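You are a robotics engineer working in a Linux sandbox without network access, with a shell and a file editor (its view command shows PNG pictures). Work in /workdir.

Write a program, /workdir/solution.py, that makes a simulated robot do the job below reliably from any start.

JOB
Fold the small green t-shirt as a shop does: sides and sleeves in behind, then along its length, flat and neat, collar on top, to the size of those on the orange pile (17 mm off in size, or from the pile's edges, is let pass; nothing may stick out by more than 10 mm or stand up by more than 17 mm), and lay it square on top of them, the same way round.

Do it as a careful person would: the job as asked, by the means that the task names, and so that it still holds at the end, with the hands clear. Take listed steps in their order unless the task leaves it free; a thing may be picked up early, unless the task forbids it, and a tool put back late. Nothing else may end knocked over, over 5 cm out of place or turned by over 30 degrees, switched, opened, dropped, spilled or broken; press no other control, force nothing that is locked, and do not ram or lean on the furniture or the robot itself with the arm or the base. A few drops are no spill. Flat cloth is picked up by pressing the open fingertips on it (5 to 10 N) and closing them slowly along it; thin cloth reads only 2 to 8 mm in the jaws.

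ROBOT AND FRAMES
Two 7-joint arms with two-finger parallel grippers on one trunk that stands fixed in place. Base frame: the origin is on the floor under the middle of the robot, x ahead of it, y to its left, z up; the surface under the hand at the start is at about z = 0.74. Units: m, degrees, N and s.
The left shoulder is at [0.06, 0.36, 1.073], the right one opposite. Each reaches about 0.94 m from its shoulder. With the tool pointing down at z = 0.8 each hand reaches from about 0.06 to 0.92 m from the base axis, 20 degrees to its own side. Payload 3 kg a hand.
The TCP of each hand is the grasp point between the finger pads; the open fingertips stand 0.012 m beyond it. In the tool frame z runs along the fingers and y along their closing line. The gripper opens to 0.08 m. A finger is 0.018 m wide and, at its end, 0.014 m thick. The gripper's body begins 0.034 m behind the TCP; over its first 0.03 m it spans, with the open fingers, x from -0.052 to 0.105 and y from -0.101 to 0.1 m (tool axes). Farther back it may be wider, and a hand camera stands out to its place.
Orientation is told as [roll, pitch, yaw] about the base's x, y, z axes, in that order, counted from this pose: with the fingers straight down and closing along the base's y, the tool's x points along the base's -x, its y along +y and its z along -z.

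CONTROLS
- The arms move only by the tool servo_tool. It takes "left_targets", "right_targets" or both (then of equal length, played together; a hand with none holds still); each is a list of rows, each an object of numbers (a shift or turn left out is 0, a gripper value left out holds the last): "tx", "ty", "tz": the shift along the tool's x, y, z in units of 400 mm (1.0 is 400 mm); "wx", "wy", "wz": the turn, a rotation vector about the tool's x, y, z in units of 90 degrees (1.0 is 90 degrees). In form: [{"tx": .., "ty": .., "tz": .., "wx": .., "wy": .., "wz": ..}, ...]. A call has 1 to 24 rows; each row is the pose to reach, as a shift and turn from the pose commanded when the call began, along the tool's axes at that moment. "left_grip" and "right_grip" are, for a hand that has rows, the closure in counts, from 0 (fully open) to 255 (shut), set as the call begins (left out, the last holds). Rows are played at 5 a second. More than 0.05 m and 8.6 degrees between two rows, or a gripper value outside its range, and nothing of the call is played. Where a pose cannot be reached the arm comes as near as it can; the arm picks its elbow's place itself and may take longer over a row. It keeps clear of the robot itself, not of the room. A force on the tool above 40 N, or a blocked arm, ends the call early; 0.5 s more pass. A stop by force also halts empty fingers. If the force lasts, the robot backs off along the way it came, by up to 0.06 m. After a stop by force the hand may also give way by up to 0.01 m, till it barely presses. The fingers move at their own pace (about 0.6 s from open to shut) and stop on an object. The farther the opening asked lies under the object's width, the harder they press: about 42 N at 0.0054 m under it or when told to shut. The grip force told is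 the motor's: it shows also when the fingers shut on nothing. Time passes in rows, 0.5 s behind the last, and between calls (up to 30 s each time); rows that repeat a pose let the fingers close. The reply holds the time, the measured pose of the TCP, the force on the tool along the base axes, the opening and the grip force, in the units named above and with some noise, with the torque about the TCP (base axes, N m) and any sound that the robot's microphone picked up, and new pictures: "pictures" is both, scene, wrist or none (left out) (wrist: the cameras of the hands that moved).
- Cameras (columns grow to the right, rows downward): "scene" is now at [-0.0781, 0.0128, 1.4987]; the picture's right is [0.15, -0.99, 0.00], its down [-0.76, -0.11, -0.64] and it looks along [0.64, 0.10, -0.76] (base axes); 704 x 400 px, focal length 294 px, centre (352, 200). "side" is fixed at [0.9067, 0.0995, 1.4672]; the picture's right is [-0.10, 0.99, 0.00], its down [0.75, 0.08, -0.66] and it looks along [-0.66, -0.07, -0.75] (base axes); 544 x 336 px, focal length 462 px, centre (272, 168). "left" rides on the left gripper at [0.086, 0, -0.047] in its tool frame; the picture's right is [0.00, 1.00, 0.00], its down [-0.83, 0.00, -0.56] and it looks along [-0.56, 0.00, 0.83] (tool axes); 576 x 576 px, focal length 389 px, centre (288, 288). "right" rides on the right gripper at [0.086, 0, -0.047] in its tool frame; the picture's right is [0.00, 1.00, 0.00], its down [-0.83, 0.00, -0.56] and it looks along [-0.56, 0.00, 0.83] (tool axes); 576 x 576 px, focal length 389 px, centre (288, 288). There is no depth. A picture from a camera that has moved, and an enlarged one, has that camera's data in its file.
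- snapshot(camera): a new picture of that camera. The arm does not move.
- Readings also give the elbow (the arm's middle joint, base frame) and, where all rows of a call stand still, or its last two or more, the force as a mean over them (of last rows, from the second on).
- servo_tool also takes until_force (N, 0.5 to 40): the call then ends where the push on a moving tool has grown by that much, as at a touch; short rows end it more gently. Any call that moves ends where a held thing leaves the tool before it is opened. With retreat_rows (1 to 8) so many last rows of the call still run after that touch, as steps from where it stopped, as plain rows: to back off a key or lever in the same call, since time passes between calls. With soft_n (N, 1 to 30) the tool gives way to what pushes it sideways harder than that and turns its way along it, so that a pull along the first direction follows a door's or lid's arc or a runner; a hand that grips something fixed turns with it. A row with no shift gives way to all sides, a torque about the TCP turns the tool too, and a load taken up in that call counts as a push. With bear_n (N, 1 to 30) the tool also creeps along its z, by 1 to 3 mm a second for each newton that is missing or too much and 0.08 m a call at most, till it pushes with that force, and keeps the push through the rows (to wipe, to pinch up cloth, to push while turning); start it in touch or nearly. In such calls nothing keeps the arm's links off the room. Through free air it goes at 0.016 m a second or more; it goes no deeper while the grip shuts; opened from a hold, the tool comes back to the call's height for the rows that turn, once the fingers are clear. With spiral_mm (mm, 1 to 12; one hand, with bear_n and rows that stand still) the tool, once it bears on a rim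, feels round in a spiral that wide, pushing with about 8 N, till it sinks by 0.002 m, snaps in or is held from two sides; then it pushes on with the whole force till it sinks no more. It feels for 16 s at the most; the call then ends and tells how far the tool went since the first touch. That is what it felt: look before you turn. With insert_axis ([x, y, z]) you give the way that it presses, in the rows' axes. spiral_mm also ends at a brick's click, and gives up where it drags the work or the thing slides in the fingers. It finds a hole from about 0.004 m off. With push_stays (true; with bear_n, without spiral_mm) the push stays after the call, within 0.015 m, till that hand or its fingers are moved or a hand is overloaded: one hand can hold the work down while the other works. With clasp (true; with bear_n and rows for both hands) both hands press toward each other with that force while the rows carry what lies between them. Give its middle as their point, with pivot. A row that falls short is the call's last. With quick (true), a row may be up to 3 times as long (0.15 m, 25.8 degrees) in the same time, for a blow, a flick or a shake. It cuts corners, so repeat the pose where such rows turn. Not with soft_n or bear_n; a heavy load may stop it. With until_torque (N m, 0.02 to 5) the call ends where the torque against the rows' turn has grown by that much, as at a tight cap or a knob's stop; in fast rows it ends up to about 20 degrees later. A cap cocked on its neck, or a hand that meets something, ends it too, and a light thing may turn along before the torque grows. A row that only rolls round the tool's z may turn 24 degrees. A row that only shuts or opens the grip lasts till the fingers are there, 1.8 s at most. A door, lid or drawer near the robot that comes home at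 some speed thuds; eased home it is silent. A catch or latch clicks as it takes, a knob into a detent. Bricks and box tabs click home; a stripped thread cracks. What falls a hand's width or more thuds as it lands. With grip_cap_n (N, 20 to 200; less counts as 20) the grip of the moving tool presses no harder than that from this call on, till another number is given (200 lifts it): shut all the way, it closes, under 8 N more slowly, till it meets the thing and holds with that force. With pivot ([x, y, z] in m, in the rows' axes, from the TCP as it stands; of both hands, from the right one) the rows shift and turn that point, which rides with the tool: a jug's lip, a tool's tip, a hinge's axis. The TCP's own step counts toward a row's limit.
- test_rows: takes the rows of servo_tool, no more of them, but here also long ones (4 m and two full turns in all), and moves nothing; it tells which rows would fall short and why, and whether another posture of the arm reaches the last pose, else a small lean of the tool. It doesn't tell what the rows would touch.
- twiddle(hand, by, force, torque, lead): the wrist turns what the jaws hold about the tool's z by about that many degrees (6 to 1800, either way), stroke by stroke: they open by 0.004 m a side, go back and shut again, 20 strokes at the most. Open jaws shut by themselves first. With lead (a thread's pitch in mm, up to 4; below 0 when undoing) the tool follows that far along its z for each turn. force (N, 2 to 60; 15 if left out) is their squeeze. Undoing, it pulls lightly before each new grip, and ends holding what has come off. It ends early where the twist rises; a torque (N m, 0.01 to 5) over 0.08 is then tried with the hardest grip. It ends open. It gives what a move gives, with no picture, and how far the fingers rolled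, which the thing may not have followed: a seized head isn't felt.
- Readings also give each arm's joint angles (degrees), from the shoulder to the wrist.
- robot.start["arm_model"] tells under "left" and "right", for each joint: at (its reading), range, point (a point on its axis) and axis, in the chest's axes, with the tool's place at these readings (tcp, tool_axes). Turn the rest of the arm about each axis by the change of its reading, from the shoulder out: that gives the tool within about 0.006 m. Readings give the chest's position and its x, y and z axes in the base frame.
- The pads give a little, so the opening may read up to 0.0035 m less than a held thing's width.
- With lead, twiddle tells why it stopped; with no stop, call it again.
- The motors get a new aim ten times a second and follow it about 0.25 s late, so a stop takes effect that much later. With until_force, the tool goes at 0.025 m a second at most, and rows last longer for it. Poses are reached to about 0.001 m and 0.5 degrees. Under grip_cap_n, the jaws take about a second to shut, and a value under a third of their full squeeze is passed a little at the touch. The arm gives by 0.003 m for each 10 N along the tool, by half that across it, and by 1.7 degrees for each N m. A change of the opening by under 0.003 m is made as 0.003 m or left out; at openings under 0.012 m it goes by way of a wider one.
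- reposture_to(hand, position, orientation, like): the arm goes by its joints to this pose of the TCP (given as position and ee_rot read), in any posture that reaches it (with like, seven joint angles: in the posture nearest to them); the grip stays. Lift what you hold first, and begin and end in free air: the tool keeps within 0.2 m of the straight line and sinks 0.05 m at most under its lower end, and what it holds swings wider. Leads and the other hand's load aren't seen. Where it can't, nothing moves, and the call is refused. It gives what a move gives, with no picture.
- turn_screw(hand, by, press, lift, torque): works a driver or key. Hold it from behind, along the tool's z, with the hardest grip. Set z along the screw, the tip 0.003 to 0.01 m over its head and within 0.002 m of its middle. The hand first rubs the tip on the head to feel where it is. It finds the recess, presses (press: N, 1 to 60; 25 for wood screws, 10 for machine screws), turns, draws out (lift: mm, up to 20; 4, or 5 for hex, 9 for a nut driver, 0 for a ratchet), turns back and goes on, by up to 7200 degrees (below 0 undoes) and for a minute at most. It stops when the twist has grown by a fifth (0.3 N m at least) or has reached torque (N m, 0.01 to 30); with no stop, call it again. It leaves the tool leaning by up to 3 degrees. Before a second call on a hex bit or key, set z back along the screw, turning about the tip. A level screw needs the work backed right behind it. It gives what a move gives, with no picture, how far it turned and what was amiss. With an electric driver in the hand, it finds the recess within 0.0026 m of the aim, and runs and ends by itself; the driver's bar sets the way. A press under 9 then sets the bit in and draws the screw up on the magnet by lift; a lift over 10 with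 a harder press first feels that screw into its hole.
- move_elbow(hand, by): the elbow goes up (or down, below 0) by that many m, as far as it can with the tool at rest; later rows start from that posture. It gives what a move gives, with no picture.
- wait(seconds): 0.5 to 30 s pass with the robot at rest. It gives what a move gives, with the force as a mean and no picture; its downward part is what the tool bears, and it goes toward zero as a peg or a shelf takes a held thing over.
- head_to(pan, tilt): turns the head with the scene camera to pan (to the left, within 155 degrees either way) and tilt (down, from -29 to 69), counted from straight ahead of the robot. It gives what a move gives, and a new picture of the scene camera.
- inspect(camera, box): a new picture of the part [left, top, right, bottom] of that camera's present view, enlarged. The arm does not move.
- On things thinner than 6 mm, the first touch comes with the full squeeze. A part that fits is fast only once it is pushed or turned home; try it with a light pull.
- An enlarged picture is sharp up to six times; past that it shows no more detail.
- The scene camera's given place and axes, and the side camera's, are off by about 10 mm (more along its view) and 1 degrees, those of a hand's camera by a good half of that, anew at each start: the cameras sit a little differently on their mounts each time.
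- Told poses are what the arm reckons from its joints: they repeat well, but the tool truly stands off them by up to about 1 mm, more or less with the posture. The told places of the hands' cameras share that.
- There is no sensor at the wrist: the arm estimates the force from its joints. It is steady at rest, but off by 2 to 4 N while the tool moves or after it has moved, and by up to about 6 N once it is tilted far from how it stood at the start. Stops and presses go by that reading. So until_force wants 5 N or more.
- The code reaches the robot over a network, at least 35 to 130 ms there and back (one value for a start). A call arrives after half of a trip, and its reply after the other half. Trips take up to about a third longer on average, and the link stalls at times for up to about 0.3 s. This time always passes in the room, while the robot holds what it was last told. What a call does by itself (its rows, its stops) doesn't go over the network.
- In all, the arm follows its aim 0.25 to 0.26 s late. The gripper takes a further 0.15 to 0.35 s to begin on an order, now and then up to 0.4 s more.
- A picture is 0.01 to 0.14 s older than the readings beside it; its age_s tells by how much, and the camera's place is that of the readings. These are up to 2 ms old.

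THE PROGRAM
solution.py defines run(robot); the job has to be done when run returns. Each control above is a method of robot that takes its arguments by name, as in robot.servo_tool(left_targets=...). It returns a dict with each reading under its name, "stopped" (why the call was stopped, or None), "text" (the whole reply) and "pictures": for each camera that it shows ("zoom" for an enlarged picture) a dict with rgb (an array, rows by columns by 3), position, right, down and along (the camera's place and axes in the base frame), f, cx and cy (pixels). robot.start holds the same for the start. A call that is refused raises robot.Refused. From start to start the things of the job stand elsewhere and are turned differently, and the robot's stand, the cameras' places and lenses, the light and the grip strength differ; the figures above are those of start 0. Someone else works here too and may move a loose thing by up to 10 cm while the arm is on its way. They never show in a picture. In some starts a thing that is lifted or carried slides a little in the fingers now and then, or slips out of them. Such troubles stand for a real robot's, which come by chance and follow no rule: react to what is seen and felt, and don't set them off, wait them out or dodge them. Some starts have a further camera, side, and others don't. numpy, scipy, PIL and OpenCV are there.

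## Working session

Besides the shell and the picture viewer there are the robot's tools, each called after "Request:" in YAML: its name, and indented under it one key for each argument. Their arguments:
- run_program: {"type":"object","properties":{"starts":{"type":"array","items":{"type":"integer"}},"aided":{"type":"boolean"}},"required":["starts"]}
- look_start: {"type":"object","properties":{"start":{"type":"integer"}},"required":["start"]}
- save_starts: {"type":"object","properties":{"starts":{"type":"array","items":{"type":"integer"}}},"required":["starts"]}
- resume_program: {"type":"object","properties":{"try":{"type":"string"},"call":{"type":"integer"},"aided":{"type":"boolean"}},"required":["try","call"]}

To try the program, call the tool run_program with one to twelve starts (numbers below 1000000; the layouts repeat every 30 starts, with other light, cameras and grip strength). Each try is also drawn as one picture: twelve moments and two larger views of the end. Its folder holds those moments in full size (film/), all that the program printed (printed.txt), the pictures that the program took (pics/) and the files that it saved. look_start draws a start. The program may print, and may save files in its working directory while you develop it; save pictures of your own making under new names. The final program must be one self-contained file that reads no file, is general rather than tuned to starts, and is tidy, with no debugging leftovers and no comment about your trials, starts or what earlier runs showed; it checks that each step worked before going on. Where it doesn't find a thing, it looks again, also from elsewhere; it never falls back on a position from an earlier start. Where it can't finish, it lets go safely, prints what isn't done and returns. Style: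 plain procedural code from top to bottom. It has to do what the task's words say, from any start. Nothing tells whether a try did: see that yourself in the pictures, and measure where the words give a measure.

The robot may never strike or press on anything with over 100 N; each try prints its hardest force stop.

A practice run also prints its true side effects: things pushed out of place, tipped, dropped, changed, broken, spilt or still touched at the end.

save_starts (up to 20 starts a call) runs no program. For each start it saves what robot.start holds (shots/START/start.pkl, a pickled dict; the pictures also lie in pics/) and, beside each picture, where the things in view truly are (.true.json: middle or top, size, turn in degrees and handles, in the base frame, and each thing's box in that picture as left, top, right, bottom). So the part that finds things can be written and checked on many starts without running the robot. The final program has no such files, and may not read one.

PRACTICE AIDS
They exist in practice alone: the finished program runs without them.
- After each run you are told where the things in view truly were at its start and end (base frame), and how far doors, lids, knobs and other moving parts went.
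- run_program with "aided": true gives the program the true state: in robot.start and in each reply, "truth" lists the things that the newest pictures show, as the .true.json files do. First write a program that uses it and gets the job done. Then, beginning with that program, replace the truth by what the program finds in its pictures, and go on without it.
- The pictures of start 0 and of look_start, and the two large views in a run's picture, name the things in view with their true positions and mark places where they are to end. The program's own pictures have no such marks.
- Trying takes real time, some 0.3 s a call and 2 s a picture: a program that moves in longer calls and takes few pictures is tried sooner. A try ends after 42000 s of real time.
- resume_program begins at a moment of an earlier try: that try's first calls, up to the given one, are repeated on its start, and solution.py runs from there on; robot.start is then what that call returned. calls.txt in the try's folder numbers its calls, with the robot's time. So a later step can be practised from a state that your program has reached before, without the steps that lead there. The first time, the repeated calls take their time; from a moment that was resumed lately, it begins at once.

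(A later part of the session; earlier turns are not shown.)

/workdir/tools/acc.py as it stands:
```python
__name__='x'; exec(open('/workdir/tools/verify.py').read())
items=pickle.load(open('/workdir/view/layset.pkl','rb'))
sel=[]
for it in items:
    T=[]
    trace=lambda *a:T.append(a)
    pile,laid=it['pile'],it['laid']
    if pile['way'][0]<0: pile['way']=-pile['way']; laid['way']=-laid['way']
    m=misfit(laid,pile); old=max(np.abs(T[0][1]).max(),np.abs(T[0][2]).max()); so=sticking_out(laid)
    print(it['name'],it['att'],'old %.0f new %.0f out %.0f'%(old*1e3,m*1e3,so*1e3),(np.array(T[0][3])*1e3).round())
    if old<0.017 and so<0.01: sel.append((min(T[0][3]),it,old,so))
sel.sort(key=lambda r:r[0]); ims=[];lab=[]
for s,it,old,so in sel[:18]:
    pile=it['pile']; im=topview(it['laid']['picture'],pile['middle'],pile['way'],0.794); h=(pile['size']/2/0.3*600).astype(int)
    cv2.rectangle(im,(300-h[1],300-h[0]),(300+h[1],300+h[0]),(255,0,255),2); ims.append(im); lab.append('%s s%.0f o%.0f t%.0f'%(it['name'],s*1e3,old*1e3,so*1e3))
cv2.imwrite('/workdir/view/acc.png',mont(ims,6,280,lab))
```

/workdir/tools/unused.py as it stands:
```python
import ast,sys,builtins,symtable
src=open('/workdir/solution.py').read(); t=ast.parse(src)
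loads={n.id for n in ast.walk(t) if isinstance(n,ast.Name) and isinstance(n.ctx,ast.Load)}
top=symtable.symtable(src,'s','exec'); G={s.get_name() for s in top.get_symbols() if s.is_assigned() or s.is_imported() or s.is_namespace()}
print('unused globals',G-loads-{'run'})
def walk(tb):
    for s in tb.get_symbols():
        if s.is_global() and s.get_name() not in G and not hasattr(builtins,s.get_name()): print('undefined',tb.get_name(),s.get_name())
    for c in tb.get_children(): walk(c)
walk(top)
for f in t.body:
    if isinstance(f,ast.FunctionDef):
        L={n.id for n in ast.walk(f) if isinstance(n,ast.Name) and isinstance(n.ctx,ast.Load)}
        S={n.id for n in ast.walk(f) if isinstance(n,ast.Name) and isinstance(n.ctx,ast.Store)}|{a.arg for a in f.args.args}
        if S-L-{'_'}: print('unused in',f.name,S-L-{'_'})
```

View /workdir/runs/039_start1069/film.png

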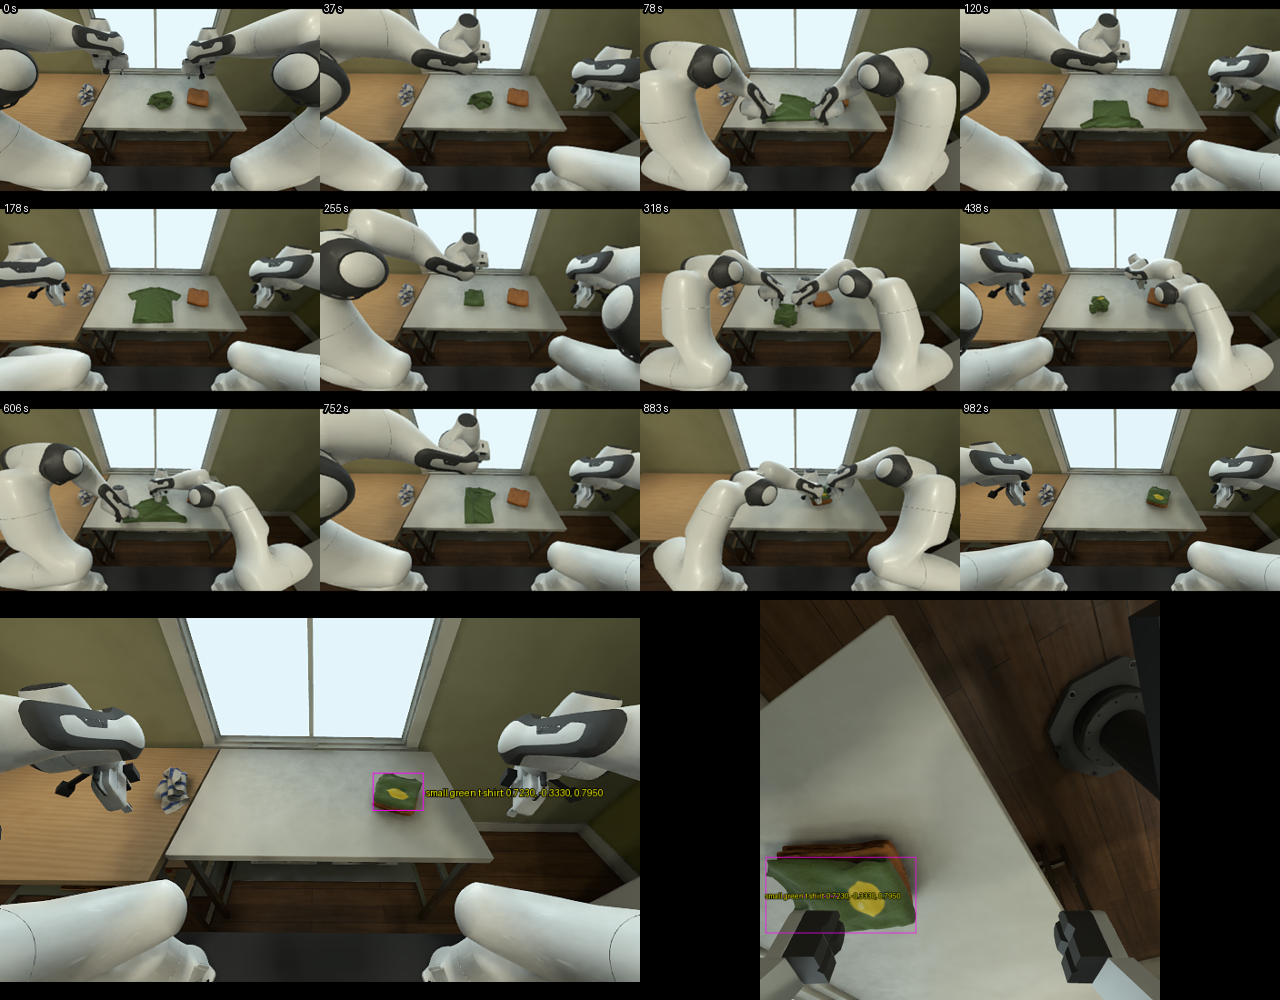

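View /workdir/runs/039_start1076/film.png

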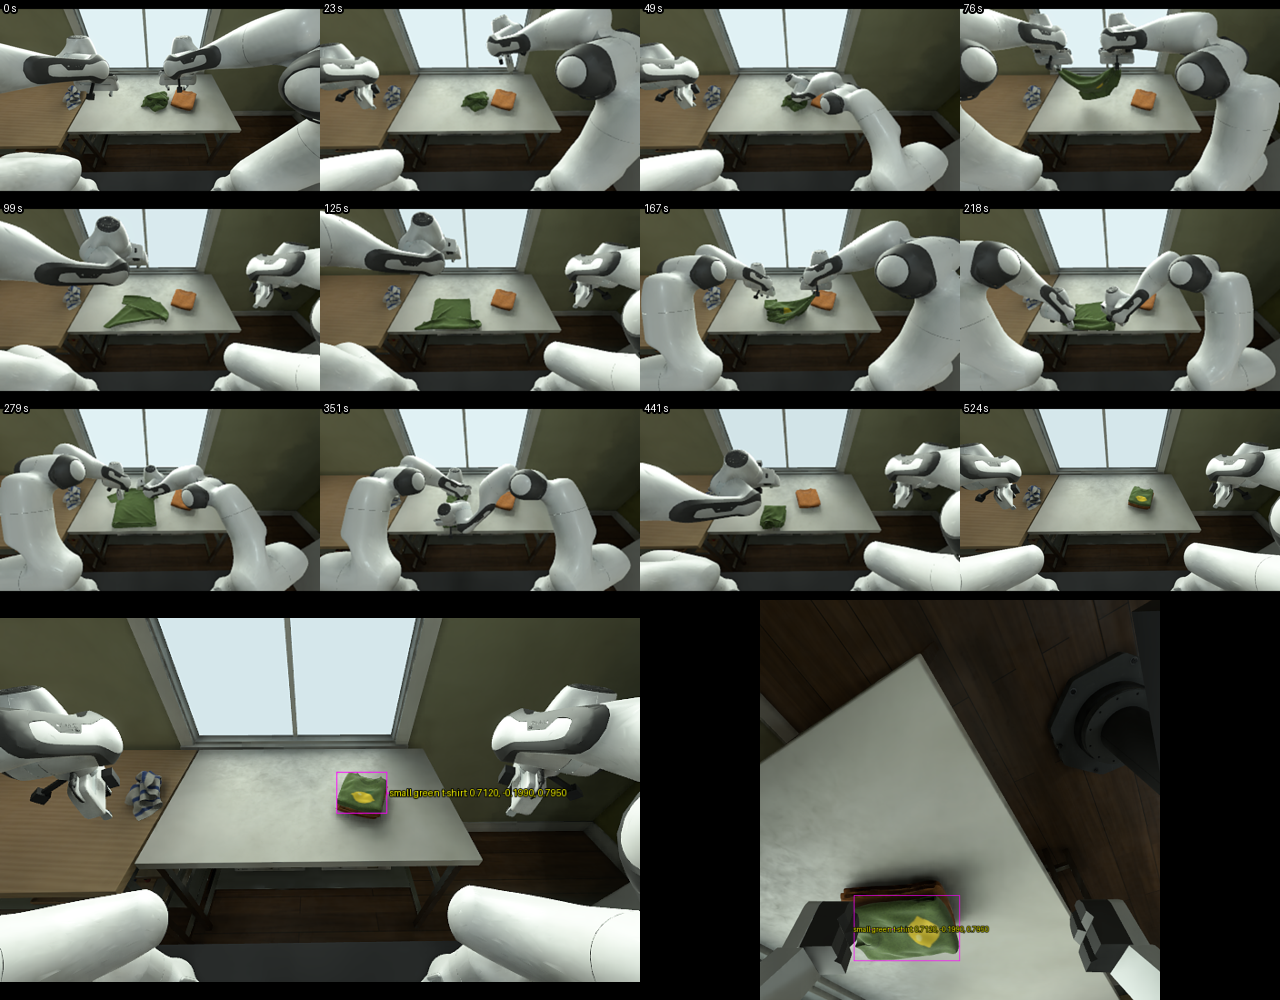

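```bash
cd /workdir && (time python tools/stages.py view/s039.png '039_start10(69|73|76|79)' 220) 2>&1 | tail -20; ls view/cache_039* ; head -5 runs/039_start1079/calls.txt | cut -c1-300; ls runs/039_start1079 runs/039_start1079/pics | head -80
```

```text
Traceback (most recent call last):
  File "/workdir/tools/stages.py", line 35, in <module>
    cv2.imwrite(sys.argv[1],mont(ims,6,int(sys.argv[3]),lab))
                            ~~~~^^^^^^^^^^^^^^^^^^^^^^^^^^^^
  File "/workdir/tools/mont.py", line 10, in mont
    H=max(i.shape[0] for i in out);W=max(i.shape[1] for i in out)
ValueError: max() iterable argument is empty

real	0m0.529s
user	0m0.654s
sys	0m0.072s
1 2.2 s servo_tool
2 2.2 s snapshot
3 3.7 s servo_tool
4 3.7 s snapshot
5 5.5 s servo_tool
runs/039_start1079:
calls.txt
film
film.png
pics
printed.txt
solution.py

runs/039_start1079/pics:
000_left.json
000_left.png
000_right.json
000_right.png
000_scene.json
000_scene.png
000_side.json
000_side.png
002_left.json
002_left.png
004_left.json
004_left.png
007_left.json
007_left.png
009_left.json
009_left.png
011_left.json
011_left.png
014_left.json
014_left.png
016_left.json
016_left.png
018_left.json
018_left.png
021_right.json
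021_right.png
023_right.json
023_right.png
025_right.json
025_right.png
028_right.json
028_right.png
030_right.json
030_right.png
032_right.json
032_right.png
035_right.json
035_right.png
037_right.json
037_right.png
040_left.json
040_left.png
050_left.json
050_left.png
072_left.json
072_left.png
074_left.json
074_left.png
077_left.json
077_left.png
094_left.json
094_left.png
103_left.json
103_left.png
105_left.json
105_left.png
124_left.json
124_left.png
147_left.json
147_left.png
163_left.json
163_left.png
176_left.json
176_left.png
185_left.json
185_left.png
190_right.json
190_right.png
192_right.json
192_right.png
199_right.jsonls: cannot access 'view/cache_039*': No such file or directory
```

```bash
cd /workdir && cat src/p2_move.py; cat tools/stages.py
```

```text
# ---------------------------------------------------------------- moving the hands

def make_pose(place, z, yaw, lean=(0, 0)):
    return np.array([place[0], place[1], z, yaw, lean[0], lean[1]], float)


def lean_rotation(lean):
    return Rotation.from_rotvec([lean[1], -lean[0], 0], degrees=True).as_matrix()


def tool_axes(pose):
    cos, sin = toward(pose[3])
    return lean_rotation(pose[4:]) @ np.array([[cos, -sin, 0], [sin, cos, 0], [0, 0, 1]]) @ FINGERS_DOWN


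def pose_of(hand):
    reading = world["reading"]
    turn = Rotation.from_euler("xyz", reading[hand + "_ee_rot"], degrees=True).as_matrix()
    fingers = -turn[:, 2]
    lean = unit(fingers[:2]) * np.degrees(np.arccos(np.clip(-fingers[2], -1, 1)))
    yaw = heading((lean_rotation(lean).T @ turn)[:, 0])
    return np.array([*reading[hand + "_position"], wrap(yaw, world["yaw"][hand]), *lean])


def shifted(pose, shift=(0, 0), up=0.0):
    return pose + [shift[0], shift[1], up, 0, 0, 0]


def wrist_of(hand, pose):
    fingers = tool_axes(pose)[:, 2]
    flange = pose[:3] - 0.207 * fingers
    home = SHOULDER[hand] - flange
    return flange + 0.088 * unit(home - (home @ fingers) * fingers)


def reaches(hand, pose, stretch=0.0):
    """Whether the wrist can be where the pose needs it; the more the hand leans, the straighter the arm may be."""
    limit = WRIST_FAR + 0.0003 * np.linalg.norm(pose[4:]) + stretch
    return WRIST_NEAR < np.linalg.norm(wrist_of(hand, pose) - SHOULDER[hand]) < limit


def leaned(hand, pose):
    """The pose with the least added lean that brings it into reach."""
    outward = pose[:2] - SHOULDER[hand][:2]
    way = unit(outward) if np.linalg.norm(outward) > 0.5 else np.array([-1.0, 0.0])
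    for degrees in range(0, 76, 2):
        tried = pose + [0, 0, 0, 0, *(way * degrees)]
        if reaches(hand, tried):
            break
    return tried


def headroom(pose):
    """How far the gripper's body and camera stay above the table and the pile."""
    corners = pose[:3] + BODY_CORNERS @ tool_axes(pose).T
    floor = TABLE
    if world["pile"]:
        floor = floor + PILE_HEIGHT * (outside_pile(corners[:, :2]) < 0)
    return (corners[:, 2] - floor).min()


def arm_balls(hand, pose):
    """Balls (x, y, z, radius) that stand for the hand and the forearm."""
    wrist = wrist_of(hand, pose)
    line = wrist - SHOULDER[hand]
    span = np.linalg.norm(line)
    along = (0.327 ** 2 - 0.393 ** 2 + span ** 2) / (2 * span)
    upward = unit([0, 0, 1] - line * line[2] / span ** 2)
    elbow = SHOULDER[hand] + line * along / span + upward * np.sqrt(max(0.327 ** 2 - along ** 2, 0))
    forearm = np.c_[np.linspace(wrist, elbow, 6), np.full(6, 0.05)]
    return np.vstack([np.c_[pose[:3] + HAND_BALLS[:, :3] @ tool_axes(pose).T, HAND_BALLS[:, 3]], forearm])


def gap_between(poses, balls=None):
    left, right = (arm_balls(hand, poses[hand] if hand in poses else pose_of(hand))[:balls] for hand in HANDS)
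    apart = np.linalg.norm(left[:, None, :3] - right[None, :, :3], axis=2)
    return (apart - left[:, None, 3] - right[None, :, 3]).min()


def steps_along(paths, step, turn):
    """Cuts the hands' paths into steps that are played together."""
    paths = {hand: np.vstack([pose_of(hand), path]) for hand, path in paths.items()}
    steps = []
    for leg in range(len(next(iter(paths.values()))) - 1):
        changes = [path[leg + 1] - path[leg] for path in paths.values()]
        count = int(max(max(np.linalg.norm(c[:3]) / step, np.linalg.norm(c[3:]) / turn) for c in changes)) + 1
        for part in np.arange(1, count + 1) / count:
            steps.append({hand: path[leg] + part * (path[leg + 1] - path[leg]) for hand, path in paths.items()})
    return steps


def rows_for(start, poses):
    axes = tool_axes(start)
    return [dict(zip(("tx", "ty", "tz", "wx", "wy", "wz"), np.r_[
        axes.T @ (pose[:3] - start[:3]) / 0.4, Rotation.from_matrix(axes.T @ tool_axes(pose)).as_rotvec(degrees=True) / 90].tolist()))
        for pose in poses]


def move(paths, step=0.04, turn=8.0, hold=0, opening=None, **options):
    """Plays a pose or a list of poses for each hand named, and checks that the hands got there."""
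    steps = steps_along(paths, step, turn)
    steps += steps[-1:] * hold
    feeling = "until_force" in options or "bear_n" in options
    least_gap = min(0.0, gap_between({}, len(HAND_BALLS)) - 0.005)
    least_room = min(0.002, *(headroom(pose_of(hand)) - 0.002 for hand in paths))
    for poses in steps:
        if gap_between(poses, len(HAND_BALLS)) < least_gap:
            raise Setback("the hands would meet")
        if not feeling and min(headroom(pose) for pose in poses.values()) < least_room:
            raise Setback("a hand would strike the table or the pile")
    if opening is not None:
        options.update({hand + "_grip": int(round(255 * (1 - opening / 0.08))) for hand in paths})
    start = {hand: pose_of(hand) for hand in paths}
    for first in range(0, len(steps), 24):
        batch = steps[first:first + 24]
        for hand in paths:
            options[hand + "_targets"] = rows_for(start[hand], [poses[hand] for poses in batch])
        try:
            reply = world["reading"] = world["robot"].servo_tool(**options)
        except world["robot"].Refused as refusal:
            raise Setback(f"a move was refused: {refusal}")
        for hand in paths:
            world["yaw"][hand] = min(batch, key=lambda poses: np.linalg.norm(
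                np.r_[poses[hand][:3] - pose_of(hand)[:3], 0.1 * (tool_axes(poses[hand]) - tool_axes(pose_of(hand))).ravel()]))[hand][3]
        if reply["stopped"] and "until_force" in options:
            break
        if reply["stopped"]:
            raise Setback(f"a move was stopped: {reply['stopped']}")
        start = batch[-1]
        if not feeling and any(np.linalg.norm(pose_of(h)[:3] - start[h][:3]) > 0.02 for h in paths):
            raise FellShort("a hand fell short of its place")
    return reply


def stay(hands, **options):
    return move({hand: pose_of(hand) for hand in hands}, **options)


def free_paths(goals):
    """Paths through free air that keep the arms apart."""
    least_gap = min(0.03, gap_between({}) - 0.005, gap_between(goals) - 0.005)
    for spread in (0.0, 0.08, 0.16, 0.24):
        paths = {}
        for hand, goal in goals.items():
            ends = [shifted(pose, (0, spread * SIDE[hand]), max(0.0, 0.88 - pose[2])) for pose in (pose_of(hand), goal)]
            paths[hand] = [leaned(hand, pose) for pose in np.linspace(*ends, 3)] + [goal]
        if all(gap_between(poses) > least_gap for poses in steps_along(paths, 0.05, 10)):
            break
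    return paths


def travel(goals, opening=0.08):
    """Takes empty hands to their goals, if need be by way of their parking places; a hand with no goal is parked."""
    if max(elbow_swing(hand) for hand in goals) > 45:
        park()
    goals = {hand: goals.get(hand, PARK[hand]) for hand in HANDS}
    try:
        move(free_paths(goals), step=0.08, turn=18, opening=opening, quick=True)
    except Setback:
        park()
        move(free_paths(goals), opening=opening)


def park(hands=HANDS):
    """Parks the hands, nearer one first, and sets the elbows upright."""
    for hand in sorted(hands, key=lambda hand: pose_of(hand)[0]):
        with suppress(FellShort):
            move({hand: free_paths({hand: PARK[hand]})[hand]}, step=0.08, turn=18, opening=0.08, quick=True)
        try:
            world["reading"] = world["robot"].reposture_to(
                hand=hand, position=PARK[hand][:3].tolist(), orientation=[0, 0, PARK[hand][3]], like=PARK_JOINTS)
            world["yaw"][hand] = PARK[hand][3]
        except world["robot"].Refused as refusal:
            print(f"The {hand} elbow stays as it is: {refusal}")


def elbow_swing(hand):
    first, _, third = world["reading"][hand + "_joint angles"][:3]
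    return max(abs(third), abs(first - third) / 2)


def all_in_reach(paths):
    rows = {hand + "_targets": rows_for(pose_of(hand), path) for hand, path in paths.items()}
    return "every row is in reach" in world["robot"].test_rows(**rows)["text"]


# stages.py out runs cols width: for each laying in final-build tries: flat, one side, strip, packet, laid
__name__='x'; exec(open('/workdir/tools/verify.py').read())
def layings(run):
    fs=survey(run); world['pile']=pile_in(mounted(fs[0]),False); seq=[]
    for f in fs[1:]:
        p=mounted(f); s=shirt_in(p,0.748)
        seq.append((p,s))
    out=[]; k=0
    laid=[bool(s and s['front_up'] and s['whole'] and p['hand']=='right' and s['middle'][1]<-0.05 and p['position'][2]<1.2 and s['area']>0.035) for p,s in seq]
    for k in range(1,len(seq)):
        if laid[k] and not any(laid[max(0,k-8):k]):
            j=k
            j+=1
            while j+1<len(seq) and seq[j][0]['position'][2]<1.14: j+=1
            j=min(j,len(seq)-1)
            if not laid[j]: j=k
            back=[(p,s) for p,s in seq[:k] if s and s['whole'] and not s['front_up'] and np.linalg.norm(p['position'][:2]-s['middle'])<0.13]
            long=[i for i,(p,s) in enumerate(back) if np.ptp(s['points'],axis=0).max()>0.36]
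            i=long[-1]; st=[back[i]]
            for m in long[::-1]:
                if back[m][1]['area']>st[0][1]['area']*1.15 and len(st)<3: st.insert(0,back[m])
            out.append(dict(run=run,stages=st+[back[i+1],back[-1]],laid0=seq[k][0],laid=seq[j][0],world=dict(world)))
    return out
if 'NOMAIN' not in globals():
    from multiprocessing.pool import ThreadPool
    ims=[];lab=[]
    for d in sorted(sum([glob.glob('/workdir/runs/'+q) for q in sys.argv[2].split(',')],[])):
        run=d.split('/')[-1]; c='/workdir/view/cache_%s.pkl'%run
        if not os.path.exists(c): pickle.dump(layings(run),open(c,'wb'))
        for L in {L['stages'][0][0]['n']:L for L in pickle.load(open(c,'rb'))[::-1]}.values().__reversed__():
            world.update(L['world'])
            for k,(p,s) in enumerate(L['stages']):
                ims.append(topview(p,s['middle'],np.array([1.,0]),0.748,0.27 if k<3 else 0.15)); lab.append('%s:%d'%(run[9:],p['n']))
            p=L['laid']; s=shirt_in(p,0.794); ims.append(topview(p,s['middle'],np.array([1.,0]),0.794)); lab.append('%d'%p['n'])
    cv2.imwrite(sys.argv[1],mont(ims,6,int(sys.argv[3]),lab))
```

```bash
cd /workdir && (time python tools/stages.py view/s039.png '039_start1069,039_start1073,039_start1076,039_start1079' 220) 2>&1 | tail -4; python tools/layset.py; python tools/acc.py | grep -E '^10(69|73|76|79)'; sed -n 100,200p runs/039_start1079/calls.txt | paste - - - - | cut -c1-200
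```

```text
real	0m43.753s
user	0m38.492s
sys	0m6.429s
130
1069:240 1 old 7 new 7 out 13 [ 7.  8.  6. -6.]
1069:529 2 old 6 new 10 out 8 [ -0.   9.   5. -10.]
1073:201 1 old 16 new 16 out 12 [11. -6.  4.  1.]
1073:467 2 old 15 new 15 out 24 [14.  9.  2. -3.]
1073:697 3 old 16 new 16 out 13 [-1. 19. -1.  3.]
1073:979 4 old 4 new 4 out 6 [-2.  8.  2. -1.]
1076:298 1 old 8 new 8 out 6 [ 3. -6.  3. -4.]
1079:232 1 old 10 new 11 out 9 [-11.  10.  -6.  -6.]
1079:523 2 old 8 new 8 out 7 [-2. 12. -3.  3.]
100 183.5 s servo_tool	101 184.7 s reposture_to	102 187.4 s servo_tool	103 188.4 s reposture_to
104 188.5 s test_rows	105 193.0 s servo_tool	106 195.6 s servo_tool	107 196.7 s servo_tool
108 198.3 s servo_tool	109 202.1 s servo_tool	110 203.2 s servo_tool	111 204.9 s servo_tool
112 206.1 s servo_tool	113 208.9 s servo_tool	114 210.0 s reposture_to	115 213.4 s servo_tool
116 214.3 s reposture_to	117 217.6 s servo_tool	118 217.7 s snapshot	119 221.6 s servo_tool
120 224.2 s servo_tool	121 225.4 s servo_tool	122 227.6 s servo_tool	123 228.8 s servo_tool
124 230.9 s servo_tool	125 233.0 s servo_tool	126 234.3 s servo_tool	127 236.5 s servo_tool
128 237.3 s reposture_to	129 239.9 s servo_tool	130 240.7 s reposture_to	131 243.3 s servo_tool
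132 243.3 s snapshot	133 247.2 s servo_tool	134 250.6 s servo_tool	135 251.8 s servo_tool
136 253.9 s servo_tool	137 258.1 s servo_tool	138 259.2 s servo_tool	139 260.9 s servo_tool
140 262.1 s servo_tool	141 265.2 s servo_tool	142 266.6 s servo_tool	143 267.6 s reposture_to
144 267.7 s snapshot	145 271.4 s servo_tool	146 274.1 s servo_tool	147 275.5 s servo_tool
148 280.9 s servo_tool	149 282.0 s servo_tool	150 283.2 s servo_tool	151 285.0 s servo_tool
152 285.3 s snapshot	153 288.2 s servo_tool	154 289.6 s servo_tool	155 291.0 s reposture_to
156 291.3 s snapshot	157 295.9 s servo_tool	158 296.0 s snapshot	159 297.5 s servo_tool
160 301.3 s servo_tool	161 304.9 s servo_tool	162 306.8 s servo_tool	163 311.0 s servo_tool
164 311.1 s snapshot	165 314.0 s servo_tool	166 314.1 s snapshot	167 317.5 s servo_tool
168 320.3 s servo_tool	169 321.4 s servo_tool	170 327.0 s servo_tool	171 329.7 s servo_tool
172 333.5 s servo_tool	173 337.1 s servo_tool	174 338.2 s servo_tool	175 339.8 s servo_tool
176 340.9 s servo_tool	177 344.7 s servo_tool	178 344.8 s snapshot	179 347.9 s servo_tool
180 350.8 s servo_tool	181 352.4 s servo_tool	182 353.7 s servo_tool	183 355.8 s servo_tool
184 357.3 s servo_tool	185 358.8 s servo_tool	186 360.9 s servo_tool	187 362.4 s servo_tool
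188 363.7 s servo_tool	189 365.9 s servo_tool	190 365.9 s snapshot	191 367.4 s servo_tool
192 367.5 s snapshot	193 369.2 s servo_tool	194 369.3 s snapshot	195 370.6 s servo_tool
196 372.4 s servo_tool	197 373.5 s reposture_to	198 376.4 s servo_tool	199 377.6 s reposture_to
200 380.2 s servo_tool			
```

```bash
cd /workdir && md5sum solution.py runs/039_start10*/solution.py | awk '{print $1}' | sort | uniq -c; grep -n -i -E 'trace|truth|debug|open\(|pickle|imwrite|layout|trial|sleep' solution.py; python tools/unused.py; grep -n '#' solution.py | grep -v -- '-----' | cut -c1-170
```

```text
     13 79f2996e7631cbd103def5ebe57264d9
unused globals set()
27:WRIST_NEAR, WRIST_FAR = 0.275, 0.685        # how far from its shoulder a wrist can be
28:CAMERA = np.array([0.086, 0.0, -0.047])     # a hand camera's place in the tool frame
37:TOUCH = TABLE + 0.012                       # the TCP's height with the fingertips on the table
39:PILE_RIM = 0.0045                           # the pile's rounded rim, which does not show from above
42:# One half of the flat shirt's outline, from the middle of the collar to the middle of the hem.
46:SLEEVE_ROOM = 0.273                         # from the spread shirt's middle line to the pile
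48:WIDTH_GAIN = 0.019                          # the packet grows this much wider when it is turned over
49:LENGTH_GAIN = 0.015                         # and this much longer
50:TAPER = 0.036                               # the hem end is folded this much narrower, to hide it under the front
51:SLEEVE_ALLOWANCE = (0.037, 0.051)           # cloth taken up by a fold and its pinch: at the first and second sleeve,
52:CUFF_ALLOWANCE = 0.013                      # more at a sleeve that looks short because its cuff is tucked under,
53:HEM_ALLOWANCE = 0.042                       # at a corner of the hem
54:LENGTH_ALLOWANCE = 0.009                    # and in the fold across the length
55:FAR_SLACK = 0.007                           # at arm's length the packet comes out this much wider, shorter and farther right
56:RELEASE_INSET = 0.036                       # how far inside the laid shirt's fold the fingers open
57:HIDDEN_STRIP = 0.003                        # seen from above, the front's edge hides this much of a lower layer
60:LIMITS = np.array([0.017, 0.010, 0.017])    # what the job lets pass
61:AIMS = np.array([0.014, 0.009, 0.015])      # what all but the last two attempts are held to
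845:    with suppress(FellShort):                               # the next look tells whether it went far enough
904:        # A cuff that is tucked under does not yield to brushing; it ends up inside the fold.
1267:    neckline = (along > 0.062) & (np.abs(across) < 0.035)   # its edge runs from one viewpoint to the other and gives no depth
```

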